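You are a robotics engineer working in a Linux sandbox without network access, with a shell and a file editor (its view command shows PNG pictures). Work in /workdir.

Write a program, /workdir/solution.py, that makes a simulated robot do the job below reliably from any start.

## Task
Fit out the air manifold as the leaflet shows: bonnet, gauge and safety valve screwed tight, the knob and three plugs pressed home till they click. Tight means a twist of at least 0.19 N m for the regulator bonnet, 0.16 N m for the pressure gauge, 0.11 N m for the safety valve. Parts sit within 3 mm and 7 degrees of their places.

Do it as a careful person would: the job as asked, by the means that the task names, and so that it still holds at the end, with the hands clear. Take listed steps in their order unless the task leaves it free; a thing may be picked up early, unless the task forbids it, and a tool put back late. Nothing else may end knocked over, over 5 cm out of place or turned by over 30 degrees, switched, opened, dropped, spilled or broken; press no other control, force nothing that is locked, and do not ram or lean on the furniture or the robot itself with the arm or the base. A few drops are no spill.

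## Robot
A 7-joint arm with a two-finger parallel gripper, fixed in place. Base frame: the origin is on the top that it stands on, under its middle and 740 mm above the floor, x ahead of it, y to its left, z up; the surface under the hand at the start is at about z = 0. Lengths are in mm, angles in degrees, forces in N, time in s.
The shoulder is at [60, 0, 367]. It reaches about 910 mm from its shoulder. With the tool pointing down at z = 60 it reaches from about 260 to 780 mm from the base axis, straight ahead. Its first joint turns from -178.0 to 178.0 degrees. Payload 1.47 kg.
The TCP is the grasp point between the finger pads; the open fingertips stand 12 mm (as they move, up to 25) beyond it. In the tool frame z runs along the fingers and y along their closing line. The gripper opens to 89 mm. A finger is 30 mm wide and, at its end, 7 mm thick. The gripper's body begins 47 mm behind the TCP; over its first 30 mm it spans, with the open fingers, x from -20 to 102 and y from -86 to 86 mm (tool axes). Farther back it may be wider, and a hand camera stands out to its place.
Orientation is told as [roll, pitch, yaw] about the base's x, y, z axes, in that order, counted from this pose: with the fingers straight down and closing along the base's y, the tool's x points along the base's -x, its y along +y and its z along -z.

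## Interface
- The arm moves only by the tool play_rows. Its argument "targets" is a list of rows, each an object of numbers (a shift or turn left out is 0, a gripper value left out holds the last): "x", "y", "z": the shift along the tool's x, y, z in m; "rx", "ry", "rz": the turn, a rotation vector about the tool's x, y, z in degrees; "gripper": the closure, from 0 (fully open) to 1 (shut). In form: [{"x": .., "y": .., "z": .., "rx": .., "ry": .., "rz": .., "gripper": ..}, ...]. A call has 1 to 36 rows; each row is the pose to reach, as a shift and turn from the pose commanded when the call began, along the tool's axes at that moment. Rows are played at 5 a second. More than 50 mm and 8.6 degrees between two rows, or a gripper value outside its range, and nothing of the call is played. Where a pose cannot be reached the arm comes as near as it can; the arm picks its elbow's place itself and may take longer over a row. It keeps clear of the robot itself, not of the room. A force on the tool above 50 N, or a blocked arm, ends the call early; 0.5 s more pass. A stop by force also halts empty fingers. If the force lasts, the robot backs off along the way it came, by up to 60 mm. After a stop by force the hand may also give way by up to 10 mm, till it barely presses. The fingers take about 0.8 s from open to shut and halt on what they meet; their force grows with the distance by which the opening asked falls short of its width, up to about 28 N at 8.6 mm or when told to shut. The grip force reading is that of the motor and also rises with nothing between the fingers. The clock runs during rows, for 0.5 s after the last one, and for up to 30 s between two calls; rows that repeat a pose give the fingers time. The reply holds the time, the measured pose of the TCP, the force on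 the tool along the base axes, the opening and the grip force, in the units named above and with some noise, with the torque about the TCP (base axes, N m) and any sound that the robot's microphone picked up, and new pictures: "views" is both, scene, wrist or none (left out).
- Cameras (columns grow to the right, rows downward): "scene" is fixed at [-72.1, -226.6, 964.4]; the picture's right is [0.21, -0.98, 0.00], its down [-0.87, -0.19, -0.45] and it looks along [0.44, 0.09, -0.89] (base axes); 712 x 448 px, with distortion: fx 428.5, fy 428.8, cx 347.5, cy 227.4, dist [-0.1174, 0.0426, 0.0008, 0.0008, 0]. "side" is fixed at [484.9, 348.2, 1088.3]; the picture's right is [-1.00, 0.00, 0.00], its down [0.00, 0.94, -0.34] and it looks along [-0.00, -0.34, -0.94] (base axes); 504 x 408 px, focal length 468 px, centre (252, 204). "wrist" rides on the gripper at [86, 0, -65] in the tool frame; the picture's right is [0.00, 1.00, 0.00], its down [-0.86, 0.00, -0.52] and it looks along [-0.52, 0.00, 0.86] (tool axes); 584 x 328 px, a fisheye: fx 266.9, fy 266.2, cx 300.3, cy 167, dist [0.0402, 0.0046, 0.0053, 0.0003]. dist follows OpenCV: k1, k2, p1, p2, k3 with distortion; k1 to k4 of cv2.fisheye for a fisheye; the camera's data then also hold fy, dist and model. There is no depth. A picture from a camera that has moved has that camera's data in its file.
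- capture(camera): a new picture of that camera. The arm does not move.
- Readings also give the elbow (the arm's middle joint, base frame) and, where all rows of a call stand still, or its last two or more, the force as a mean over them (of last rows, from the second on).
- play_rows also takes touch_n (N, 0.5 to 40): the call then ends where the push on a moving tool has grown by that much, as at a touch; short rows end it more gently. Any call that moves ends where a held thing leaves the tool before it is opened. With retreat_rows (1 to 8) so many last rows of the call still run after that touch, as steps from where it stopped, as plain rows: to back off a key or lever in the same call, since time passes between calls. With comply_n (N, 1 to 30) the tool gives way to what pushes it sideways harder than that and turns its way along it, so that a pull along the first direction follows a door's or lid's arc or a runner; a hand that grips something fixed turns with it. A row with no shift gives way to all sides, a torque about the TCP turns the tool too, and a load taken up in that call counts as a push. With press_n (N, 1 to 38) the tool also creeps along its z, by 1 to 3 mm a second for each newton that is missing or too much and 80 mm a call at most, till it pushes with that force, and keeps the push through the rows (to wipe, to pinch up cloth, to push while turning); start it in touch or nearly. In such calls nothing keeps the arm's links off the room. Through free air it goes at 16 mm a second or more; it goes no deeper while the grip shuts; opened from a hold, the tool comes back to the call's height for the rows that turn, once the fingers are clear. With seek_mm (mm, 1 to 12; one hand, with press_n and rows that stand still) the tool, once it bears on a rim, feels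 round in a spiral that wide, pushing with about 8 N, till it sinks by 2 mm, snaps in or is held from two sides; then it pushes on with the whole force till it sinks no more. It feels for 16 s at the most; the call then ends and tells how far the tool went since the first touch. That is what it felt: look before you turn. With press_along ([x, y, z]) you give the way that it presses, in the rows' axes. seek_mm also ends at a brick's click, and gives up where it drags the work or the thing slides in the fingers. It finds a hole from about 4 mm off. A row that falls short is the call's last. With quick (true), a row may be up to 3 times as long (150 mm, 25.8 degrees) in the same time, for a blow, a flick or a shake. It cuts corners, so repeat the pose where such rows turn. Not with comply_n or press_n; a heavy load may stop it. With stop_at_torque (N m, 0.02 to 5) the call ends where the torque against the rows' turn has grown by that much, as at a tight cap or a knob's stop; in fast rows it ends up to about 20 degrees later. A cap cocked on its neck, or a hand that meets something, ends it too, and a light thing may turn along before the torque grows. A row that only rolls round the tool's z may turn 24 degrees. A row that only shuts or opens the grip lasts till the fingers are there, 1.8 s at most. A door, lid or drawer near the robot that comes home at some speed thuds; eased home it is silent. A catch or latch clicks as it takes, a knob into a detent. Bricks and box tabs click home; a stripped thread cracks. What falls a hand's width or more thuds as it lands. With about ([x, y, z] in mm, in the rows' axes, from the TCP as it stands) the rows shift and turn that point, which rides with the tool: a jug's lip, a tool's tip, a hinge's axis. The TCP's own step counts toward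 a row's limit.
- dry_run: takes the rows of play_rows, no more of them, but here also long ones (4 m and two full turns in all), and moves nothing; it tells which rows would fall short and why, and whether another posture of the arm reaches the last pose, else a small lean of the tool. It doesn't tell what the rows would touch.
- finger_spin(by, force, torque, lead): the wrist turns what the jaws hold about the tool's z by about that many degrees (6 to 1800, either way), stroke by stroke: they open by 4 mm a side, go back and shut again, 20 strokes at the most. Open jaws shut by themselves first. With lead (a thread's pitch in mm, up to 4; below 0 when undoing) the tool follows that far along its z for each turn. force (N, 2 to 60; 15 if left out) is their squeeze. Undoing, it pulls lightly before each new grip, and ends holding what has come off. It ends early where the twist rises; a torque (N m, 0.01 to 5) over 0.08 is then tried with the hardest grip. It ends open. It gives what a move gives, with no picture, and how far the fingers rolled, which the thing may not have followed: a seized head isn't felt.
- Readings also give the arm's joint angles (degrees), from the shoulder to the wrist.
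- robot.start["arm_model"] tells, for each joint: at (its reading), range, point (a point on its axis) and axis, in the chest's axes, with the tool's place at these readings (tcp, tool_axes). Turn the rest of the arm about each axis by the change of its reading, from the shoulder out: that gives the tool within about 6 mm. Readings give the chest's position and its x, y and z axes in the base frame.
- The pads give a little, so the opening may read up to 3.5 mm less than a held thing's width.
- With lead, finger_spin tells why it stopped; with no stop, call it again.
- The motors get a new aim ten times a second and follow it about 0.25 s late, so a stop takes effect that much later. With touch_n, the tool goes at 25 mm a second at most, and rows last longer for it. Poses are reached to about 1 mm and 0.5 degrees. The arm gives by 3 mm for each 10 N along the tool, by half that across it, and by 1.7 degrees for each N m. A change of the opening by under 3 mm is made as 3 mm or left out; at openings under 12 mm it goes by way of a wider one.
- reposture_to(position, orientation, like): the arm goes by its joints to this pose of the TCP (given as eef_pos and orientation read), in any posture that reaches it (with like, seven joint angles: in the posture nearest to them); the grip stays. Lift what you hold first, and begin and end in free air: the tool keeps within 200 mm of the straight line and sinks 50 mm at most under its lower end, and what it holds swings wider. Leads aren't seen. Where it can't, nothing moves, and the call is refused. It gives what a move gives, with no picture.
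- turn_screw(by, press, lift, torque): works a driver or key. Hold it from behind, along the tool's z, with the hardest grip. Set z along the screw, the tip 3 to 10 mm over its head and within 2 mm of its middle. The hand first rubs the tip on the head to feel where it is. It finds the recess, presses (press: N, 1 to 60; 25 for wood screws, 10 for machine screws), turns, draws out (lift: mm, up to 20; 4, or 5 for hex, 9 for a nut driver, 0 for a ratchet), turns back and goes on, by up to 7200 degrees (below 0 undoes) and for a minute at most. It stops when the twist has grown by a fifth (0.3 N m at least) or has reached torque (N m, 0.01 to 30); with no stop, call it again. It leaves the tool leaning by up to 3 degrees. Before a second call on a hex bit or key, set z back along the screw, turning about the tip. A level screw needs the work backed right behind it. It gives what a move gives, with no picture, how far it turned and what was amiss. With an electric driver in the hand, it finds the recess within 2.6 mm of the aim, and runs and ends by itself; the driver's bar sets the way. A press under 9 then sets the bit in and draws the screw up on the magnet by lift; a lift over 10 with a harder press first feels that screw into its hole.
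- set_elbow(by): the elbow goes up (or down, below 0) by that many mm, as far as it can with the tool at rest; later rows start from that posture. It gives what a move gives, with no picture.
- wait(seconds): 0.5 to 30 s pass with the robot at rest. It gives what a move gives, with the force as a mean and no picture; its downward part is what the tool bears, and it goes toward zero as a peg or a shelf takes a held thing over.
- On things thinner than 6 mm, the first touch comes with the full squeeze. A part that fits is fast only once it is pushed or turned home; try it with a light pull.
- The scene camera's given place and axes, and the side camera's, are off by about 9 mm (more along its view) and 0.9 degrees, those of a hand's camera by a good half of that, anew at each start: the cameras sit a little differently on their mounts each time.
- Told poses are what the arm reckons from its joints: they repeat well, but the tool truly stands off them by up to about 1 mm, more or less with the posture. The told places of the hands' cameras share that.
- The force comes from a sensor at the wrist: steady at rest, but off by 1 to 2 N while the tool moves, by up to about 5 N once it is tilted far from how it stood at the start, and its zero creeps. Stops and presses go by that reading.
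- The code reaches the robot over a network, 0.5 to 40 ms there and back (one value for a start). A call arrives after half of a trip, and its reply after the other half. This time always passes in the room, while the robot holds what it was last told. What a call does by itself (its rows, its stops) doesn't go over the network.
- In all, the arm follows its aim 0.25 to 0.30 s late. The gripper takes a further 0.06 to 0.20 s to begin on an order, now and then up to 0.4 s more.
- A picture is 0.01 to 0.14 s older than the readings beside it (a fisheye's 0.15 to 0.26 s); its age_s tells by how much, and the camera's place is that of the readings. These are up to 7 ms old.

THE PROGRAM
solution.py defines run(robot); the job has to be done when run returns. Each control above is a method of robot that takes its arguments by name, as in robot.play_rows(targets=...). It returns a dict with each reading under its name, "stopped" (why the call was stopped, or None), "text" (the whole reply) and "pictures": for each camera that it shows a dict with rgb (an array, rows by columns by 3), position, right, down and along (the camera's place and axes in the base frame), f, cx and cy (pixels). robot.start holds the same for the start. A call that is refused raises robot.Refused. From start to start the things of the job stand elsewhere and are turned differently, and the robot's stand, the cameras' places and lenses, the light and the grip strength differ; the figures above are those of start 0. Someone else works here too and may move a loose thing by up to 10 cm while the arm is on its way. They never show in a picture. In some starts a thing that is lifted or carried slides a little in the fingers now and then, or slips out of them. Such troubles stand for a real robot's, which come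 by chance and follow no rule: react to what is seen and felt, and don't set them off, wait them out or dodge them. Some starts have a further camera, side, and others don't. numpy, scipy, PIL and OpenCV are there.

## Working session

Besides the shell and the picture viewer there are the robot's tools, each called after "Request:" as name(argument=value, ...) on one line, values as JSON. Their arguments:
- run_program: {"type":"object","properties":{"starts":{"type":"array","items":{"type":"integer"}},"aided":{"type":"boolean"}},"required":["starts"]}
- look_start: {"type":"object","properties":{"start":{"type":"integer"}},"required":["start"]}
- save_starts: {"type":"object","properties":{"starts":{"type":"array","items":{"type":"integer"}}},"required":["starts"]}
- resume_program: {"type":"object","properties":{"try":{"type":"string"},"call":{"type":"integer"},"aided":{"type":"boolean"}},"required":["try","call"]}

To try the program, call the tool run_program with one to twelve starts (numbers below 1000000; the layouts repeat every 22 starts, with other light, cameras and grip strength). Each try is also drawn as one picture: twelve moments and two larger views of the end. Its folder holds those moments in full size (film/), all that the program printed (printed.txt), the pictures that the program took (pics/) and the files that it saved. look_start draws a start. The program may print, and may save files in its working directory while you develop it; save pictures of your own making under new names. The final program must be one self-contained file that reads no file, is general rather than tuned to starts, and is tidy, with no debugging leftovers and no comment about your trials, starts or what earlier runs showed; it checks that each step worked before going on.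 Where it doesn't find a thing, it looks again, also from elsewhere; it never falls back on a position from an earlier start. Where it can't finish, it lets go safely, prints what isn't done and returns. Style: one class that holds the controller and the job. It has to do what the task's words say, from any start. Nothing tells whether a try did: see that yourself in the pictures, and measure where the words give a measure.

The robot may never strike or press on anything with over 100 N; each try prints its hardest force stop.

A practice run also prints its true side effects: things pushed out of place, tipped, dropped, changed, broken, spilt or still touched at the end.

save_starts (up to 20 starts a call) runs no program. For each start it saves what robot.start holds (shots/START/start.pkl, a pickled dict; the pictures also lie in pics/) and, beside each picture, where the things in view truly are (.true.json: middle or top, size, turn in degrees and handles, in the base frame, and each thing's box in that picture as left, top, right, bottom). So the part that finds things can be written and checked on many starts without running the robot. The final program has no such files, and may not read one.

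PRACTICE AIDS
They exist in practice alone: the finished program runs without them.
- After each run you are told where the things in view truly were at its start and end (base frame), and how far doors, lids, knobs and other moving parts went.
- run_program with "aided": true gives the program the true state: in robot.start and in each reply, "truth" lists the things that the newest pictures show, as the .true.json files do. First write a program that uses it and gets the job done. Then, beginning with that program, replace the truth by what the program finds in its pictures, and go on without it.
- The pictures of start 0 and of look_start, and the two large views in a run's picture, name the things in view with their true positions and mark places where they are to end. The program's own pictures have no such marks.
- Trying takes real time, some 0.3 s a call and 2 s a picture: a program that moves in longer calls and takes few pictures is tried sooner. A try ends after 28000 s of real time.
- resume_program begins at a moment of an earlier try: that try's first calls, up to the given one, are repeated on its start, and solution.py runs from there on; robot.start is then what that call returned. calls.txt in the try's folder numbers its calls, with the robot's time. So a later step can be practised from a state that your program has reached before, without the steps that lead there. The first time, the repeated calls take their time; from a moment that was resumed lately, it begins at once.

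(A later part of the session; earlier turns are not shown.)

```bash
cd /workdir && cat src/c_vision.py src/cc_grips.py
```

```text
# ---------------------------------------------------------------------------------- pictures

def project(view, points):
    """Pixels of points in a view."""
    local = (points - view.origin) @ view.axes
    out, k = np.hypot(local[..., 0], local[..., 1]) + 1e-9, view.dist
    angle = np.arctan2(out, local[..., 2])
    if view.fisheye:
        radius = angle * (1 + k[0] * angle ** 2 + k[1] * angle ** 4 + k[2] * angle ** 6 + k[3] * angle ** 8)
    else:
        slope = np.tan(np.minimum(angle, 1.0))
        radius = slope * (1 + k[0] * slope ** 2 + k[1] * slope ** 4)
    return local[..., :2] * (np.minimum(radius, 9) / out)[..., None] * view.focal + view.centre


def rays(view, pixels):
    """Directions in which a view's pixels look."""
    flat, k = (pixels - view.centre) / view.focal, view.dist
    radius = np.linalg.norm(flat, axis=-1) + 1e-9
    t = radius
    for _ in range(8):
        t = radius / (1 + k[0] * t ** 2 + k[1] * t ** 4 + view.fisheye * (k[2] * t ** 6 + k[3] * t ** 8))
    angle = t if view.fisheye else np.arctan(t)
    return np.concatenate([flat * (np.sin(angle) / radius)[..., None], np.cos(angle)[..., None]], -1) @ view.axes.T


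def on_level(view, pixels, height):
    """Where a view's pixels meet the level plane at this height."""
    ways = rays(view, pixels)
    return view.origin + ways * ((height - view.origin[2]) / np.minimum(ways[..., 2:], -1e-3))


def sample(image, pixels):
    """An image's values at pixels, zero outside it."""
    return map_coordinates(image, [pixels[..., 1], pixels[..., 0]], order=1)


def shadow_of(view, solids, margin=0):
    """The pixels that the solids cover."""
    mask = np.zeros(view.rgb.shape[:2], np.uint8)
    for solid in solids:
        pieces = outlines(solid)
        offsets = pieces - view.origin
        ahead = offsets @ view.axes[:, 2] > 0.1 * np.linalg.norm(offsets, axis=-1)
        for pixels, shown in zip(np.round(project(view, pieces)).astype(np.int32), ahead):
            if shown.sum() > 2:
                cv2.fillConvexPoly(mask, cv2.convexHull(pixels[shown]), 1)
    return cv2.dilate(mask, np.ones((2 * margin + 1,) * 2, np.uint8)) > 0


def hidden_pixels(view, margin):
    """The pixels that show the robot itself, or lie outside the lens."""
    line = forward(view.joints)[2]
    solids = STAND + [COLUMN, rod(line[0], line[1], 70)]
    position, axes = view.tool
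    for (low, high), side in itertools.product(finger_boxes(view.opening), ([1, 1, 1], [1, -1, 1])):
        solids.append(box(position + axes @ (np.add(low, high) / 2 * side), np.subtract(high, low), axes))
    rows, columns = np.indices(view.rgb.shape[:2])
    outside = view.fisheye & (np.hypot(columns - view.centre[0], rows - view.centre[1]) > 1.1 * view.focal[0])
    return shadow_of(view, solids, margin) | outside


def tones(view):
    """Per pixel: log brightness, log red over green and log green over blue, against the bench's."""
    rgb = cv2.GaussianBlur(view.rgb.astype(np.float32), (0, 0), 0.6) + 3
    tone = np.log(np.stack([rgb.mean(2), rgb[..., 0] / rgb[..., 1], rgb[..., 1] / rgb[..., 2]], -1))
    rows, columns = np.indices(tone.shape[:2])[:, ::4, ::4]
    spots = on_level(view, np.stack([columns, rows], -1), 0)
    coarse = tone[::4, ::4]
    near = ~view.hidden[::4, ::4] & (np.linalg.norm(spots - [400, 0, 0], axis=-1) < 600)
    brown = near & (coarse[..., 1] > 0.04) & (coarse[..., 2] > 0.04) & (coarse[..., 1:].sum(-1) > 0.25)
    tone -= np.median(coarse[brown] if brown.sum() > 100 else coarse.reshape(-1, 3), axis=0)
    for darkest, blurs in [(-9, (40, 50, 50)), (-1.1, (14, 24, 24)), (-0.7, (10, 16, 16))]:
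        wooden = np.exp(-0.5 * (cv2.blur(tone[..., 1:], (3, 3)) ** 2).sum(-1) / 0.045 ** 2) \
            * ~view.hidden * (tone[..., 0] > darkest)
        for channel, blur in enumerate(blurs):
            tone[..., channel] -= cv2.GaussianBlur(tone[..., channel] * wooden, (0, 0), blur) \
                / (cv2.GaussianBlur(wooden, (0, 0), blur) + 0.03)
    return tone


def paints(view):
    """For each paint, how much each pixel speaks for it (up to 1) or against it (down to -1)."""
    bright, red, yellow = np.moveaxis(view.tones, -1, 0)
    warm = red + yellow
    grey = np.minimum.reduce([(0.1 * np.abs(bright).clip(0, 0.7) - warm - 0.17) / 0.08, (warm + 0.8) / 0.1,
                              (0.3 - np.abs(red - yellow - 0.08)) / 0.1])
    maps = {"yellow": np.minimum((yellow - 0.36) / 0.2, (0.45 - np.abs(red - 0.1)) / 0.1),
            "red": (red - 0.45) / 0.25, "green": np.minimum((-red - 0.25) / 0.15, (yellow - red - 0.4) / 0.2),
            "blue": (-warm - 0.85) / 0.25, "grey": grey,
            "light": np.minimum(grey, (bright + 0.2) / 0.2),
            "dark": np.maximum(np.minimum(grey, (0.6 - bright) / 0.3), (-bright - 0.6) / 0.2),
            "brown": np.minimum.reduce([(warm - 0.11) / 0.07, (0.55 - warm) / 0.1, (0.2 - np.abs(red - yellow)) / 0.05])}
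    return {paint: values.clip(-1, 1) * ~view.hidden for paint, values in maps.items()}


def draw(view, shapes, corner, size, zoom):
    """Which of the shapes, counted from 1, each pixel of an enlarged window shows."""
    canvas = np.zeros(size, np.uint8)
    for index in np.argsort([-np.linalg.norm(points.mean(0) - view.origin) for points, _ in shapes]):
        pixels = (project(view, shapes[index][0]) - corner + 0.5) * zoom - 0.5
        cv2.fillConvexPoly(canvas, cv2.convexHull(np.round(pixels * 16).astype(np.int32)), int(index) + 1, shift=4)
    return canvas


def scorer(views, middle, reach, zoom=3):
    """A function that tells how many square mm of these views shapes near a point explain."""
    windows = []
    for view in views:
        scale = view.focal[0] / np.linalg.norm(middle - view.origin)
        centre, half = project(view, middle), int(1.25 * reach * scale) + 3
        corner, side = np.round(centre) - half, int(2 * half * zoom)
        warp = np.c_[np.eye(2) / zoom, corner + 0.5 / zoom - 0.5]
        maps = {paint: cv2.warpAffine(values, warp, (side, side), flags=cv2.INTER_LINEAR | cv2.WARP_INVERSE_MAP)
                for paint, values in view.paints.items()}
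        windows.append((view, corner, (side, side), maps, 1 / (scale * zoom) ** 2 / len(views)))

    def score(shapes, share=False):
        total = area = 0.0
        for view, corner, size, maps, weight in windows:
            canvas = draw(view, shapes, corner, size, zoom)
            for index, (_, paint) in enumerate(shapes):
                total += weight * maps[paint][canvas == index + 1].sum()
            area += weight * np.count_nonzero(canvas)
        return total / max(area, 1e-9) if share else total

    return score


def climb(score, start, steps):
    """The nearby values with the best score, and that score."""
    simplex = np.vstack([start, start + np.diag(steps)])
    result = minimize(lambda values: -score(values), start, method="Nelder-Mead",
                      options={"initial_simplex": simplex, "xatol": 0.1, "fatol": 0.5, "maxfev": 60 * len(start)})
    return result.x, -result.fun


def reach_of(kinds):
    return max(map(length_of, kinds)) * 0.75 + 15


def bulk_of(part):
    return np.average([solid[:3] for solid in part_solids(part)], 0,
                      [(b - a) * radius ** 2 for a, b, radius, _ in SECTIONS[part.kind]])


def fit_resting(kinds, views, spot):
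    """The kind and resting pose that best explain a patch which the last view shows at spot."""
    rough, fine = scorer(views[-1:], spot, reach_of(kinds), 1.5), scorer(views, spot, reach_of(kinds))
    pixel, trials, fits = project(views[-1], spot), [], []
    for kind in kinds:
        for rise in RESTS[kind]:
            guesses = []
            for yaw in range(0, 360, 20) if abs(rise) < 90 else [0]:
                part = resting(kind, spot, yaw, rise)
                place = on_level(views[-1], pixel, bulk_of(part)[2]) + part.middle - bulk_of(part)
                guesses.append((rough(part_shapes(resting(kind, place, yaw, rise))), kind, rise, *place[:2], yaw))
            trials += [max(guesses)] + [guess for guess in guesses if abs(guess[-1] - max(guesses)[-1]) == 180]
    for _, kind, rise, *start in sorted(trials)[-5:]:
        free = 2 if abs(rise) == 90 else 3
        values, score = climb(lambda v: fine(part_shapes(resting(kind, v, v[-1], rise))), start[:free], [2, 2, 8][:free])
        part = resting(kind, values, values[-1], rise)
        part.score, part.match = score * (1.03 if rise == RESTS[kind][0] else 1), fine(part_shapes(part), True)
        fits.append(part)
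    return max(fits, key=lambda part: part.score)


def fit_freely(paint, views, spot):
    """Like fit_resting, from two views or more, for a part that may lean or be up on something."""
    kinds = TELLTALES[paint][1]
    line = np.array([on_level(views[-1], project(views[-1], spot), height) for height in range(4, 110, 2)])
    evidence = sum(sample(cv2.GaussianBlur(view.paints[paint], (0, 0), 5), project(view, line)) for view in views[:-1])
    place = line[np.argmax(evidence - line[:, 2] / 1000)]
    rough, fine = scorer(views, place, reach_of(kinds), 1.5), scorer(views, place, reach_of(kinds))
    ways = [UP, -UP] + [unit(heading(yaw) + slope * UP) for yaw in range(0, 360, 30) for slope in (-0.6, 0, 0.6)]
    trials = [part_at(kind, place - bulk_of(part_at(kind, np.zeros(3), way)), way) for kind in kinds for way in ways]
    fits = []
    for trial in sorted(trials, key=lambda part: rough(part_shapes(part)))[-3:]:
        frame = frame_along(trial.axis)

        def posed(values):
            return part_at(trial.kind, values[:3], unit(frame @ [values[3] / 50, values[4] / 50, 1]))

        values, score = climb(lambda v: fine(part_shapes(posed(v))), np.r_[trial.middle, 0, 0], [2, 2, 3, 8, 8])
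        part = posed(values)
        part.score, part.match = score, fine(part_shapes(part), True)
        fits.append(part)
    return max(fits, key=lambda part: part.score)


def fit_leaflet(views, places):
    """The leaflet's (x, y, yaw) that best covers white and is bordered by the bench, and that score."""
    across, up = np.meshgrid(np.linspace(-1, 1, 41), np.linspace(-1, 1, 21))
    edge = np.linspace(-1, 1, 30)
    inside = np.c_[across.ravel(), up.ravel(), np.zeros(across.size)]
    border = np.r_[np.c_[edge, -np.ones(30)], np.c_[np.ones(30), edge], np.c_[-np.ones(30), edge]]
    outward = np.repeat([[0, -1], [1, 0], [-1, 0]], 30, 0)
    whites = [cv2.blur(view.paints["light"], (3, 3)) for view in views]

    def score(place):
        face = leaflet_face(*place)
        bands = [np.c_[border * face[3:5] + outward * offset, np.zeros(90)] for offset in (-25, -12, -4, 4, 12, 25)]
        points = face[:3] + np.vstack([inside * face[3:6]] + bands) @ face[7:].reshape(3, 3).T
        white = np.mean([sample(image, project(view, points)) for view, image in zip(views, whites)], 0)
        steps = white[len(inside):].reshape(2, 3, 3, 30).mean((1, 3))
        return 1000 * (white[:len(inside)].mean() + 2 * (steps[0] - steps[1]).sum())

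    return max((climb(score, np.array(place), [15, 15, 4]) for place in sorted(places, key=score)[-3:]),
               key=lambda result: result[1])


def fit_blocks(views, middle):
    """The wooden blocks that these views show round a point."""
    grid, places = level_grid(middle, 510, 5.0, 16), []
    pixels = [project(view, grid) for view in views]
    weights = [sample((~view.hidden).astype(np.float32), at) * (300 / np.linalg.norm(grid - view.origin, axis=-1)) ** 4
               for view, at in zip(views, pixels)]
    evidence = sum(weight * sample(view.paints["brown"], at) for view, at, weight in zip(views, pixels, weights))
    evidence /= sum(weights) + 0.2
    taken = STAND
    for _ in BLOCK_SIZES:
        evidence[clearance(grid.reshape(-1, 3), taken).reshape(evidence.shape) < 8] = -1
        place, yaw = find_slab(evidence, grid, *np.mean(BLOCK_SIZES, 0)[:2])[1:]
        taken = [block_solid(BLOCK_SIZES[-1], *place[:2], yaw)]
        clearest = np.argsort([-weight[clearance(grid.reshape(-1, 3), taken).reshape(weight.shape) < 25].min()
                               for weight in weights])[:4]
        score = scorer([views[index] for index in clearest], place, 150, 1.5)
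        places.append([climb(lambda v: score([(piece, "brown") for piece in outlines(block_solid(size, *v))]),
                             np.r_[place[:2], yaw], [4, 4, 2]) for size in BLOCK_SIZES])
    if places[0][1][1] + places[1][0][1] > places[0][0][1] + places[1][1][1]:
        places.reverse()
    return [block_solid(size, *fits[index][0]) for index, (size, fits) in enumerate(zip(BLOCK_SIZES, places))]


def patches(view, paint, smallest):
    """Where on the bench the view shows patches of a paint of at least so many square mm, largest first."""
    mask = (view.paints[paint] > 0).astype(np.uint8)
    mask = cv2.morphologyEx(mask, cv2.MORPH_CLOSE if paint == "green" else cv2.MORPH_OPEN, np.ones((3, 3), np.uint8))
    _, _, stats, centres = cv2.connectedComponentsWithStats(mask)
    spots = on_level(view, centres[1:], 15)
    areas = stats[1:, cv2.CC_STAT_AREA] * (np.linalg.norm(spots - view.origin, axis=1) / view.focal[0]) ** 2
    return [spots[index] for index in np.argsort(-areas) if smallest < areas[index] < 7000]


def without(view, gone, behind=False):
    """The view with no evidence in some pixels, and with none against a paint in some others."""
    kept = {paint: np.where(behind, values.clip(0), values) * ~gone for paint, values in view.paints.items()}
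    return Record(**{**vars(view), "paints": kept, "hidden": view.hidden | gone})


def sight(view, part):
    """How well a view shows a part's place: 1 for all of it from 200 mm above."""
    points = np.vstack([shape for shape, _ in part_shapes(part)])
    way = view.origin - part.middle
    shown = sample((~view.hidden).astype(np.float32), project(view, points)).mean()
    return shown ** 3 * 200 / np.linalg.norm(way) * unit(way)[2]


def match(view, part):
    """How much of a part's outline has the right paint in a view, from -1 to 1."""
    return scorer([view], part.middle, reach_of([part.kind]))(part_shapes(part), True)


def level_grid(middle, reach, step, height):
    line = np.arange(-reach, reach + step / 2, step)
    x, y = np.meshgrid(middle[0] + line, middle[1] + line)
    return np.stack([x, y, np.full_like(x, height)], -1)


def find_slab(evidence, grid, length, width):
    """The rectangle with most evidence inside and least around it: (score up to 1, middle, yaw)."""
    step = grid[0, 1, 0] - grid[0, 0, 0]
    offsets = level_grid([0, 0], step * np.ceil((length / 2 + 25) / step), step, 0)
    best = (-np.inf, None, None)
    for yaw in np.arange(0, 180, 2.0):
        beyond = np.maximum(np.abs(offsets @ heading(yaw)) - length / 2, np.abs(offsets @ heading(yaw + 90)) - width / 2)
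        inside = np.clip(0.5 - beyond / step, 0, 1)
        around = np.clip(0.5 - (beyond - 20) / step, 0, 1) - inside
        kernel = (inside / inside.sum() - around / around.sum()) / 2
        scores = cv2.filter2D(evidence.astype(np.float32), -1, kernel.astype(np.float32), borderType=cv2.BORDER_CONSTANT)
        at = np.unravel_index(scores.argmax(), scores.shape)
        if scores[at] > best[0]:
            best = (float(scores[at]), grid[at] * [1, 1, 0], yaw)
    return best


def rim_points(origin, yaw, count=36):
    """Points round each of the manifold's rims."""
    ring = np.array([heading(angle) for angle in np.arange(0, 360, 360 / count)])
    return origin + (RIMS[:, :1] * heading(yaw) + RIMS[:, 1:2] * UP)[:, None] + RIMS[:, 2, None, None] * ring


def rim_normals(pixels):
    along = np.roll(pixels, -1, 1) - np.roll(pixels, 1, 1)
    return along[..., ::-1] * [1, -1] / np.linalg.norm(along, axis=-1, keepdims=True)


def match_rims(view, pixels, reach):
    """The shifted and scaled copy of the rims' pixels that lies best on edges of the picture."""
    image = cv2.GaussianBlur(np.log(view.rgb.astype(np.float32) + 20), (0, 0), 1.2)
    slopes = np.stack([cv2.Sobel(image, -1, 1, 0), cv2.Sobel(image, -1, 0, 1)], -1) * ~view.hidden[..., None, None]
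    angles = np.arange(8) * np.pi / 8
    edges = np.minimum(np.linalg.norm(slopes @ np.array([np.cos(angles), np.sin(angles)]), axis=2), 1.5)
    edges = np.pad(edges - np.roll(edges, 4, -1), ((1, 1), (1, 1), (0, 0)))
    normals = rim_normals(pixels).reshape(-1, 2)
    facing = np.round(np.arctan2(normals[:, 1], normals[:, 0]) * 8 / np.pi).astype(int) % 8
    shifts = level_grid([0, 0], reach, 1.0, 0)[..., :2].reshape(-1, 1, 2)
    best = (-np.inf, None)
    for scale in np.arange(0.92, 1.081, 0.01):
        trial = view.centre + (pixels.reshape(-1, 2) - view.centre) * scale + shifts
        at = np.clip(np.round(trial).astype(int) + 1, 0, np.array(edges.shape[1::-1]) - 1)
        scores = edges[at[..., 1], at[..., 0], facing].mean(1)
        if scores.max() > best[0]:
            best = (scores.max(), trial[scores.argmax()].reshape(pixels.shape))
    return best[1]


def snap_rims(view, pixels, reach):
    """The nearest strong edges across the rims: (their pixels, the normals, which ones were seen)."""
    image = cv2.GaussianBlur(view.rgb.astype(np.float32), (0, 0), 0.6)
    normals, steps = rim_normals(pixels), np.arange(-reach - 0.5, reach + 0.51, 0.125)
    across = pixels[..., None, :] + normals[..., None, :] * steps[:, None]
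    colours = np.stack([sample(image[..., channel], across) for channel in range(3)], -1)
    jumps = np.linalg.norm(colours[..., 8:, :] - colours[..., :-8, :], axis=-1) * np.exp(-0.3 * (steps[4:-4] / reach) ** 2)
    at = jumps.argmax(-1)
    in_view = (sample((~view.hidden).astype(np.float32), pixels) > 0.99).all(1, keepdims=True)
    seen = in_view & (jumps.max(-1) > 8) & (at > 0) & (at < jumps.shape[-1] - 1)
    return pixels + normals * steps[4:-4][at][..., None], normals, seen


# ---------------------------------------------------------------------------------- grips

def pad_spot(down, bite, width, share=0.5):
    """A point part way along the pad's level section so far above its lowest corner, in the tool frame."""
    across, deep = unit([abs(down[0]) + 1e-9, down[2]])
    reach = share * min(30, bite / across)
    return np.array([np.copysign(15 - reach, down[0]), 0, fingertip(width) - (bite - reach * across) / deep])


def contact_length(held, start, end, width):
    """How much of a stretch of a held part's axis lies well between the pads."""
    x, _, z = along(held, np.arange(start + 0.25, end, 0.5)[:, None]).T
    return 0.5 * np.count_nonzero((np.abs(x) < 14.3) & (z < fingertip(width) - 0.7) & (z > fingertip(width) - 34))


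def grips_across(part):
    """Ways to hold a part by its sides: the tool's axes, the part in the tool frame, and a cost."""
    side = unit(np.cross(part.axis, UP)) if abs(part.axis[2]) < 0.9999 else EY
    frame = np.column_stack([np.cross(side, -part.axis), side, -part.axis])
    balance = (bulk_of(part) - along(part, 0)) @ part.axis
    for spin, slant in itertools.product(range(0, 360, 15), range(-150, 151, 10)):
        axes = frame @ turn(UP, spin) @ turn(EY, slant)
        down, axis = -axes[2], axes.T @ part.axis
        if down[2] < 0.45:
            continue
        for start, end, radius, _ in (SECTIONS[part.kind][index] for index in HOLDS[part.kind]):
            for height in np.arange(start - 10, end + 11, 2 if end - start < 30 else 3):
                room = along(part, height)[2] - 1.6 - abs(down[1]) * (radius + 11)
                bite = min(7 + 4 * np.hypot(*part.axis[:2]), np.floor(2 * room / np.hypot(down[0], down[2])) / 2)
                if bite < 3:
                    continue
                spot = pad_spot(down, bite, 2 * radius, 0.75 if part.axis[2] < -0.9 else 0.5)
                held = part_at(part.kind, spot + axis * (length_of(part.kind) / 2 - height), axis)
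                contact = contact_length(held, start, end, 2 * radius)
                if contact >= 4:
                    cost = 0.3 * np.degrees(np.arccos(min(1, down[2]))) + 40 * abs(down[1]) + 3 * max(0, 6 - bite) \
                        + 7 * max(0, min(10, 0.75 * (end - start)) - contact) + 0.5 * max(0, 20 - contact) \
                        + 2 * max(0, 3 - room + bite) * abs(part.axis[2]) + 0.1 * (end - height) \
                        + 0.5 * np.linalg.norm(np.cross(part.axis, UP)) * abs(height - balance)
                    yield Record(axes=axes, held=held, width=2 * radius, slant=slant, cost=cost)


def grips_lengthwise(part):
    """Ways to hold a lying part by its ends, for one that lies too close beside something."""
    if abs(part.axis[2]) > 0.6 or length_of(part.kind) > FULL_OPENING - 20:
        return
    outline = np.vstack([shape for shape, _ in part_shapes(part)]) - part.middle
    for side, skew, pitch in itertools.product((90, -90), range(-35, 36, 7), (0, 20, -20, 40)):
        axes = tool_axes(bearing(part.axis) + side + skew, pitch)
        low, high = outline[np.argmin(outline @ axes[:, 1])], outline[np.argmax(outline @ axes[:, 1])]
        width = np.ceil((high - low) @ axes[:, 1])
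        for shift in range(-10, 11, 2) if pitch == 0 else [0]:
            spot = pad_spot(-axes[2], min(part.middle[2] - 2, 11), width) + shift * EX - (low + high) @ axes[:, 1] / 2 * EY
            held = part_at(part.kind, spot, axes.T @ part.axis)
            ends = max(abs(along(held, end)[0]) for end in (0, length_of(part.kind)))
            if ends < 14.5:
                yield Record(axes=axes, held=held, width=width, slant=None, cost=35 + 0.5 * (abs(pitch) + abs(skew)) + ends)


def clear_of_hand(grip):
    """Whether a held part touches the hand nowhere but at the pads."""
    points, on_finger = closing_points(grip.width, 10)
    return (clearance(points, part_solids(grip.held)) > np.where(on_finger, -0.05, 4)).all()


def pitches_for(grip, rise):
    """The tool's axes, short of a turn about the vertical, that give a held part this rise."""
    if grip.slant is None:
        return [grip.axes] if abs(rise) < 45 else []
    pitches = {grip.slant + side * (90 - rise) for side in (1, -1)}
    return [tool_axes(0, pitch) for pitch in pitches if abs(pitch) < 63]
```

```bash
cd /workdir && cat src/d_motion.py src/e_scene.py
```

```text
class ManifoldFitter:
    """Controls the arm and fits out the manifold. A step that fails raises RuntimeError."""

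    def __init__(self, robot):
        self.robot = robot
        self.read(robot.start)
        self.position, self.axes = self.measured
        picture = robot.start["pictures"]["wrist"]
        camera = self.picture_axes(picture)
        self.told_mount = camera.T @ (picture["position"] - self.position), self.axes.T @ camera
        self.mount_error = np.zeros(6)
        self.origin = self.yaw = None
        self.side = None
        self.leaflet, self.bounds, self.blocks, self.loose, self.fitted = [], [], [], [], []
        self.done = 0
        self.hold = self.way_out = self.way_back = None
        self.views, self.bad_grips = [], []

    # ------------------------------------------------------------------------------ moving

    def read(self, reply):
        self.reply = reply
        self.measured = (np.array(reply["eef_pos"], float),
                         Rotation.from_euler("xyz", reply["orientation"], degrees=True).as_matrix() @ POINTING_DOWN)
        self.joints = np.array(reply["joint angles"], float)
        self.opening = float(reply["grip_width"])
        return reply

    def rows_to(self, poses):
        rows = []
        for position, axes in poses:
            values = np.r_[self.axes.T @ (position - self.position) / 1000, turn_vector(self.axes.T @ axes)]
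            rows.append(dict(zip(("x", "y", "z", "rx", "ry", "rz"), values.tolist())))
        return rows

    def play(self, poses, opening=None, **options):
        """Plays one row for each pose and tells why it stopped."""
        rows = self.rows_to(poses)
        if opening is not None:
            rows[0]["gripper"] = closure(opening)
        return self.send(rows, *poses[-1], **options)

    def send(self, rows, position, axes, **options):
        """Plays rows that end at this pose, keeps track of the commanded pose and tells why it stopped."""
        try:
            stopped = self.read(self.robot.play_rows(targets=rows, **options))["stopped"] or ""
        except self.robot.Refused as refusal:
            raise RuntimeError(refusal) from refusal
        if "on the row's line" in stopped:
            way = unit(position - self.position)
            self.position, self.axes = self.position + way * (way @ (self.measured[0] - self.position)), axes
        elif stopped:
            self.position, self.axes = self.measured
        elif np.linalg.norm(self.measured[0] - position) > 15 or "out of reach" in self.reply["text"] \
                or "would meet" in self.reply["text"]:
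            self.position, self.axes = self.measured
            raise RuntimeError("the arm fell short")
        else:
            self.position, self.axes = position, axes
        return stopped

    def line_to(self, position, axes, step):
        swing = turn_vector(self.axes.T @ axes)
        count = int(max(1, np.ceil(np.linalg.norm(position - self.position) / step), np.ceil(np.linalg.norm(swing) / 8)))
        return [(self.position + (position - self.position) * part,
                 self.axes @ Rotation.from_rotvec(swing * part, degrees=True).as_matrix())
                for part in np.arange(1, count + 1) / count]

    def move(self, position, axes=None, step=30, opening=None):
        """Goes in a straight line through free air."""
        poses = self.line_to(position, self.axes if axes is None else axes, step)
        for first in range(0, len(poses), 36):
            stopped = self.play(poses[first:first + 36], opening)
            if stopped:
                raise RuntimeError(stopped)

    def feel(self, position, force, step=5):
        """Goes slowly in a straight line and tells whether it touched something on the way."""
        stopped = self.play(self.line_to(position, self.axes, step)[:36], touch_n=force)
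        if stopped and "as much as was asked" not in stopped:
            raise RuntimeError(stopped)
        return bool(stopped)

    def grip(self, opening):
        self.play([(self.position, self.axes)], opening)

    def solids(self, but=None):
        """Everything known to stand on the bench; all below the leaflet's top till that is found."""
        if not self.leaflet:
            return STAND + [box([0, 0, 0], [4000, 4000, 2 * LEAFLET_HEIGHT])]
        parts = [solid for part in self.loose + self.fitted if part is not but for solid in part_solids(part)]
        return STAND + self.manifold_solids() + self.leaflet + self.bounds + self.blocks + parts

    def manifold_solids(self):
        axes = turn(UP, self.yaw)
        return [box(self.at(BODY_MIDDLE, 0, BODY_TOP / 2), [BODY_LENGTH, BODY_WIDTH, BODY_TOP], axes),
                box(self.at(BODY_MIDDLE, 0, 5), [BODY_LENGTH + 44, 22, 10], axes)] + \
            [rod(self.at(x, 0, 0), self.at(x, 0, z), radius) for x, z, radius in RIMS[[0, 4, 5, 6]]]

    def at(self, x, y, z):
        """A point given in the manifold's frame."""
        return self.origin + turn(UP, self.yaw) @ np.array([x, y, z], float)

    def free_air(self, joints, solids):
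        """The least room round the arm, the hand and what it holds in this posture."""
        position, axes, _ = forward(joints)
        points = hand_points(round(self.opening), 10)[0]
        if self.hold:
            points = np.vstack([points] + [shape[::2] for shape, _ in part_shapes(self.hold.held)])
        points = position + points @ axes.T
        return min(points[:, 2].min(), clearance(points, solids).min(), arm_gap(joints, points, solids))

    def route_to(self, goal):
        """Postures, from the present one to the goal, between which the joints can turn in step."""
        solids, start = self.solids(), self.joints
        ends = [(end, self.free_air(end, solids) - 3) for end in (start, goal)]

        @functools.lru_cache(maxsize=None)
        def clear(a, b):
            line = np.linspace(a, b, int(np.abs(np.subtract(b, a)).max() / 2.5) + 3)[1:]
            return all(self.free_air(joints, solids) >= min([22] + [gap + np.abs(joints - end).max() / 3 for end, gap in ends])
                       for joints in itertools.chain(line[::5], line))

        def escapes(joints):
            position, axes, _ = forward(joints)
            lifted = [other for way in (UP, -axes[:, 2]) for length in (60, 150)
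                      for other in postures(position + way * length, axes) if np.abs(other - joints).max() < 60]
            hubs = [np.array([joints[0], lean, 0, bend, 0, 180 - lean - bend, joints[6]]) for lean, bend in ((-5, 105), (-35, 120))]
            return [[]] + [[other] for other in lifted] + [[joints + share * (hub - joints)] for hub in hubs for share in (0.3, 0.6, 1)] \
                + [[other, hub] for other in lifted[:1] + lifted[-1:] for hub in hubs]

        routes = [[start, *out, *back[::-1], goal] for out, back in itertools.product(escapes(start), escapes(goal))]
        for route in sorted(routes, key=lambda route: (np.abs(np.diff(route, axis=0))[:, :6].max(1) + 15).sum()):
            legs = [(tuple(a), tuple(b)) for a, b in zip(route, route[1:])]
            if all(clear(*leg) for leg in [legs[0], legs[-1], *legs]):
                return route
        return None

    def travel(self, route):
        """Follows a route of postures."""
        for a, b in zip(route, route[1:]):
            legs = int(np.ceil(np.abs((b - a) / [60, 60, 60, 60, 100, 100, 120]).max()))
            for joints in np.linspace(a, b, max(legs, 1) + 1)[1:]:
                self.reposture(joints)

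    def reposture(self, joints):
        position, axes, _ = forward(joints)
        orientation = Rotation.from_matrix(axes @ POINTING_DOWN).as_euler("xyz", degrees=True)
        try:
            reply = self.robot.reposture_to(position=position.tolist(), orientation=orientation.tolist(),
                                            like=joints.tolist())
        except self.robot.Refused:
            for between in np.linspace(self.joints, joints, int(np.abs(joints - self.joints).max() / 20) + 2)[1:]:
                self.move(*forward(between)[:2], step=45)
            return
        self.position, self.axes = position, axes
        if self.read(reply)["stopped"]:
            self.position, self.axes = self.measured
            raise RuntimeError(reply["stopped"])

    def effort(self, joints):
        """How far and how awkward a posture is, in degrees."""
        return np.abs((joints - self.joints) * [1, 1, 0, 1, 1, 1, 0.7]).max() + self.strain(joints)

    @staticmethod
    def strain(joints):
        return max(0, abs(joints[4]) - 90) + 2 * max(0, 15 - abs(joints[5])) + 2 * max(0, abs(joints[6]) - 155) \
            + 2 * max(0, 30 - joints[3]) + 2 * max(0, joints[3] - 165) + 20 * (joints[5] < 0) + 0.4 * abs(joints[2])

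    # ------------------------------------------------------------------------------ looking

    @staticmethod
    def picture_axes(picture):
        return Rotation.from_matrix(np.column_stack([picture[key] for key in ("right", "down", "along")])).as_matrix()

    def aim(self, view, mount_error):
        """Sets a hand camera's view to where the camera truly was."""
        view.origin = view.told[0] + view.told[1] @ mount_error[:3]
        view.axes = view.told[1] @ cv2.Rodrigues(np.radians(mount_error[3:]))[0]

    def make_view(self, picture, on_hand):
        axes = self.picture_axes(picture)
        view = Record(rgb=np.asarray(picture["rgb"]), origin=np.array(picture["position"], float), axes=axes,
                      focal=np.array([picture["f"], picture.get("fy", picture["f"])]),
                      centre=np.array([picture["cx"], picture["cy"]]), dist=picture.get("dist", np.zeros(5)),
                      fisheye=picture.get("model") == "fisheye",
                      tool=self.measured, joints=self.joints, opening=self.opening)
        if on_hand:
            view.told = self.measured[0] + axes @ self.told_mount[0], axes
            self.aim(view, self.mount_error)
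        view.hidden = hidden_pixels(view, 4 if self.mount_error.any() or not on_hand else 22)
        view.tones = tones(view)
        view.paints = paints(view)
        return view

    def snap(self):
        """Takes a picture with the hand camera once the arm is at rest."""
        self.read(self.robot.wait(seconds=0.5))
        self.views.append(self.make_view(self.robot.capture(camera="wrist")["pictures"]["wrist"], True))
        return self.views[-1]

    def look(self, target, distance, lean=0, towards=None, spin=None, half_turns=True):
        """A view of a point, leaning about so far towards one bearing and spun to another; None if there is no way."""
        solids, options = self.solids(), []
        screens = STAND + [COLUMN] + self.leaflet + [solid for part in self.fitted for solid in part_solids(part)]
        offset, mount = self.told_mount[0] + self.mount_error[:3], self.told_mount[1]
        for tilt, way, roll, extra in itertools.product((0, 15, 30, 45), range(0, 360, 45), range(0, 360, 30), (0, 60, 130)):
            if tilt == 0 and way:
                continue
            along = turn(heading(way - 90), tilt) @ -UP
            down = unit(heading(roll + (spin or 0)) - along * (along @ heading(roll + (spin or 0))))
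            camera = np.column_stack([np.cross(down, along), down, along])
            wished = turn(heading((towards or 0) - 90), lean) @ -UP
            period = 180 if half_turns else 360
            cost = 5 * np.degrees(np.arccos(min(1, along @ wished))) + 2 * extra \
                + (0 if spin is None else 3 * min(roll % period, -roll % period))
            options.append((cost, target - along * (distance + extra) - camera @ offset, camera @ mount.T, along))
        options.sort(key=lambda option: option[0])
        found = []
        for cost, position, axes, along in options:
            if found and cost > min(found, key=lambda entry: entry[0])[0]:
                break
            sight = target - along * np.linspace(40, distance, 12)[:, None]
            for joints in postures(position, axes):
                if self.free_air(joints, solids) > 20 and clearance(sight, screens).min() > 5:
                    found.append((cost + self.effort(joints), joints))
        for _, joints in sorted(found, key=lambda entry: entry[0])[:6]:
            route = self.route_to(joints)
            if route:
                self.travel(route)
                return self.snap()
        return None

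    def find_manifold(self):
        """Finds the blue body from above, and which of its ends has the brass boss."""
        views = [self.make_view(picture, name == "wrist") for name, picture in self.robot.start["pictures"].items()]
        grid = level_grid([350, 0], 650, 6.0, BODY_TOP)
        evidence = np.sum([sample(view.paints["blue"], project(view, grid)).clip(-0.3, 1) for view in views], 0)
        first = find_slab(evidence.clip(-1, 1), grid, BODY_LENGTH, BODY_WIDTH)[1:]
        self.move(self.position + UP * max(10, LEAFLET_HEIGHT + 70 - self.position[2]), opening=FULL_OPENING)
        for middle, yaw in [first] + [(450 * heading(way), way + 90) for way in (0, 45, -45, 90, -90)]:
            for _ in range(3):
                view = self.look(middle, 430, spin=yaw + 90)
                if not view:
                    break
                grid = level_grid(middle, 330, 3.0, BODY_TOP - 6)
                score, seen, yaw = find_slab(sample(view.paints["blue"], project(view, grid)), grid, BODY_LENGTH, BODY_WIDTH)
                if score < 0.25:
                    break
                settled, middle = np.linalg.norm(seen - middle) < 90, seen
                if settled and score > 0.5:
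                    ends = [level_grid(middle + BODY_MIDDLE * heading(yaw + end), 15, 2.0, BOSS_TOP) for end in (180, 0)]
                    brass = [np.percentile(sample(view.tones[..., 2], project(view, end)), 80) for end in ends]
                    self.yaw = yaw + 180 * (brass[1] > brass[0])
                    self.origin = middle - BODY_MIDDLE * heading(self.yaw)
                    return
        raise RuntimeError("the manifold was not found")

    def adjust(self, marks, softness):
        """Fits the camera's mounting and the manifold's place to marks; returns their median miss."""
        def misses(values):
            points = rim_points(values[6:9], values[9])
            terms = [values[:3] / 7, values[3:6] / 0.5, values[8:9] * 3]
            for view, pixels, normals, seen in marks:
                self.aim(view, values[:6])
                terms.append(((project(view, points) - pixels) * normals).sum(-1)[seen] / softness)
            return np.concatenate(terms)

        def loss(squares):
            soft = np.array([np.log1p(squares), 1 / (1 + squares), -1 / (1 + squares) ** 2]) * 0.2
            soft[:, :7] = [squares[:7], np.ones(7), np.zeros(7)]
            return soft

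        result = least_squares(misses, np.r_[self.mount_error, self.origin, self.yaw], loss=loss)
        self.mount_error, self.origin, self.yaw = result.x[:6], result.x[6:9], result.x[9]
        for view in self.views:
            self.aim(view, self.mount_error)
        return np.median(np.abs(result.fun[7:])) * softness

    def calibrate_on(self, views):
        """Calibrates on these views of the manifold; returns the rims' median miss in pixels."""
        marks = []
        for view in views:
            pixels = match_rims(view, project(view, rim_points(self.origin, self.yaw)), 24)
            marks.append((view, *snap_rims(view, pixels, 2.5)))
            self.adjust(marks, 1.5)
        for reach in (4, 2.5, 1.5, 1.5):
            points = rim_points(self.origin, self.yaw)
            miss = self.adjust([(view, *snap_rims(view, project(view, points), reach)) for view in views], reach / 4)
        for view in self.views:
            view.hidden = hidden_pixels(view, 4)
        return miss

    def calibrate(self):
        """Looks at the manifold from several sides to learn its place and the camera's mounting."""
        views = []
        for distance in (215, 250):
            for x, lean, towards, spin in [(122, 0, 0, 90), (122, 0, 0, -90), (215, 15, 0, 0), (215, 30, 90, -90),
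                                           (122, 30, -90, 90), (30, 30, 180, 180), (30, 0, 0, 30)]:
                views.append(self.look(self.at(x, 0, 45), distance, lean, self.yaw + towards, self.yaw + spin, False))
            views = list(filter(None, views))
            if len(views) > 3 and self.calibrate_on(views) < 0.5:
                return
        raise RuntimeError("the hand camera could not be calibrated")

    # ------------------------------------------------------------------------------ the bench

    def find_leaflet(self):
        """Finds the leaflet from above; the bench behind it and beyond the kit is kept out of."""
        for x, y in [(0, 150), (250, 150), (122, -150), (0, -150), (250, -150), (122, 200)]:
            self.look(self.at(x, y, 0), 430, spin=self.yaw + 90)
            if len(self.views) > 3 and self.place_leaflet():
                return
        raise RuntimeError("the leaflet was not found")

    def place_leaflet(self):
        places = [(*self.at(x, side * y, 0)[:2], self.yaw + side * 90 + skew) for side in (1, -1)
                  for x in range(-100, 401, 25) for y in range(200, 281, 20) for skew in (-10, -5, 0, 5, 10)]
        place, score = fit_leaflet(self.views, places)
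        if score < 2200:
            return False
        face, axes = leaflet_face(*place), turn(UP, self.yaw)
        back = box(face[:3] + heading(place[2]) * LEAFLET_DEPTH * 0.6, [LEAFLET_DEPTH * 0.6, LEAFLET_WIDTH, LEAFLET_HEIGHT],
                   turn(UP, place[2]))
        self.leaflet = [face + np.r_[0, 0, 0, 6, 4, 4, np.zeros(10)], back]
        self.side = np.sign(heading(place[2]) @ axes[:, 1])
        self.bounds = [box(self.at(0, self.side * (KIT_Y[1] + 500), 0), [3000, 1000, 2 * LEAFLET_HEIGHT + 20], axes),
                       box(self.at(0, self.side * (KIT_Y[1] + 605), 0), [3000, 1000, 3000], axes),
                       box(self.at(KIT_X[0] - 500, 0, 0), [1000, 3000, 3000], axes),
                       box(self.at(KIT_X[1] + 600, 0, 0), [1000, 3000, 240], axes)]
        return True

    def in_kit_area(self, point):
        x, y, _ = (point - self.origin) @ turn(UP, self.yaw)
        return KIT_X[0] < x < KIT_X[1] and KIT_Y[0] < self.side * y < KIT_Y[1]

    def cleared(self, view):
        """The view without the things that are not loose parts."""
        body, *rest = self.manifold_solids()
        ports = [rod(self.at(x, 0, 30), self.at(x, 0, BODY_TOP), 8) for x in (GAUGE_PORT, VALVE_PORT)]
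        top = box(self.at(BODY_MIDDLE, 0, BODY_TOP), [BODY_LENGTH - 8, BODY_WIDTH - 8, 0.1], turn(UP, self.yaw))
        on_top = shadow_of(view, [top]) & (cv2.dilate(view.paints["blue"], np.ones((3, 3))) < 0)
        fixed = rest + ports + self.leaflet[:1] + [solid for part in self.fitted for solid in part_solids(part)]
        footprints = [block * np.r_[1, 1, 0, 1, 1, 0.01, np.ones(10)] for block in self.blocks]
        return without(view, shadow_of(view, fixed, 2) | shadow_of(view, [body], 2) & ~on_top,
                       shadow_of(view, self.blocks, 1) & ~shadow_of(view, footprints))

    def scan(self, view):
        """Brings the list of loose parts up to date with what a view shows."""
        view = rest = self.cleared(view)
        self.loose = [part for part in self.loose if sight(view, part) < 0.9 * part.sight
                      and (sight(view, part) < 0.25 or match(view, part) > 0.2)]
        for part in self.loose:
            rest = without(rest, shadow_of(view, part_solids(part), 3))
        for paint, (smallest, kinds) in TELLTALES.items():
            tried = []
            while True:
                spots = [spot for spot in patches(rest, paint, smallest) if self.in_kit_area(spot)
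                         and np.linalg.norm(spot - view.origin) < 520 and unit(view.origin - spot)[2] > 0.5
                         and all(np.linalg.norm(spot - other) > 5 for other in tried)]
                if not spots:
                    break
                tried.append(spots[0])
                part = fit_resting(kinds, [rest], spots[0])
                part.sight = sight(view, part)
                if part.match > 0.3 and part.sight > 0.03:
                    self.loose.append(part)
                    rest = without(rest, shadow_of(view, part_solids(part), 2))

    def look_over(self, spots, distance, done=lambda: False):
        """Looks at one spot after another, where it can, till it is done; returns the views."""
        views = []
        for spot in spots:
            if done():
                break
            view = self.look(spot, distance, spin=self.yaw + 90)
            if view:
                views.append(view)
                if self.blocks:
                    self.scan(view)
        return views

    def survey(self):
        """Looks over the whole kit to find the blocks and the loose parts."""
        self.blocks, before = [], self.views[-11:] if not self.loose else []
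        spots = [(380, 120), (90, 120), (-200, 120), (-200, -120), (90, -120), (330, -120)]
        views = self.look_over([self.at(x, self.side * y, 0) for x, y in spots], 330)
        self.blocks = fit_blocks(before + views, self.at(BODY_MIDDLE, 0, 0))
        for view in before[::2] + views:
            self.scan(view)

    def search(self, kind, count, near):
        """Looks again, closer and from elsewhere, till so many parts of a kind are known; returns them."""
        def found():
            return [part for part in self.loose if part.kind == kind]

        alike = [part.middle for part in self.loose if paint_of(part.kind) == paint_of(kind) and part.sight < 0.75]
        spots = [self.at(x, self.side * y, 0) for x in range(-330, 500, 160) for y in (-170, 0, 190)]
        self.look_over(alike, 230, lambda: len(found()) >= count)
        self.look_over(sorted([near] + spots, key=lambda spot: np.linalg.norm(spot - near)), 300, lambda: len(found()) >= count)
        return found()

    def part_near(self, guess):
        """The loose part that has taken the place of a guess, if there is one."""
        parts = [part for part in self.loose if paint_of(part.kind) == paint_of(guess.kind)
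                 and np.linalg.norm(part.middle - guess.middle) < 30]
        return min(parts, key=lambda part: np.linalg.norm(part.middle - guess.middle), default=None)

    def alone(self, view, part):
        """The view with evidence for no other part than this one."""
        others = [solid for other in self.loose if other is not part for solid in part_solids(other)]
        return without(self.cleared(view), shadow_of(view, others))

    def inspect(self, guess):
        """Looks at a part from two sides; returns it with its kind and pose fixed, or None if it is gone."""
        views, part = [], guess
        nearer = self.yaw + 180 * ((self.position - guess.middle) @ heading(self.yaw) < 0)
        for towards in (nearer, nearer + 180):
            views.append(self.look(part.middle, 210, 27, towards))
            if not views[-1]:
                self.loose = [other for other in self.loose if other is not part]
                return None
            part.sight = np.inf if match(self.alone(views[-1], part), part) > 0.6 else 0
            self.scan(views[-1])
            part = self.part_near(part) or part
        if all(other is not part for other in self.loose) and part is guess:
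            return None
        views, paint = [self.alone(view, part) for view in views], paint_of(part.kind)
        spot = on_level(views[-1], project(views[-1], bulk_of(part)), 15)
        at_rest, free = fit_resting(TELLTALES[paint][1], views, spot), fit_freely(paint, views, spot)
        best = free if free.score > 1.2 * at_rest.score else at_rest
        if best.axis[2] > 0.985:
            best.axis = UP
        best.sight, best.views = 1.0, views
        self.loose = [other for other in self.loose if other is not part and np.linalg.norm(other.middle - best.middle) > 10]
        if best.match > 0.3:
            self.loose.append(best)
            return best
        return None

    def find(self, kind, near):
        """A loose part of this kind, looked at closely."""
        for _ in range(5):
            guesses = self.search(kind, 1, near)
            if not guesses:
                break
            guess = min(guesses, key=lambda part: np.linalg.norm(part.middle - near) - 500 * min(part.match, 0.6)
                        + 300 * sum(np.linalg.norm(part.middle - middle) < 10 for middle, _ in self.bad_grips))
            part, near = self.inspect(guess), guess.middle
            if part and part.kind == kind:
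                return part
        raise RuntimeError(f"the {kind} was not found")
```

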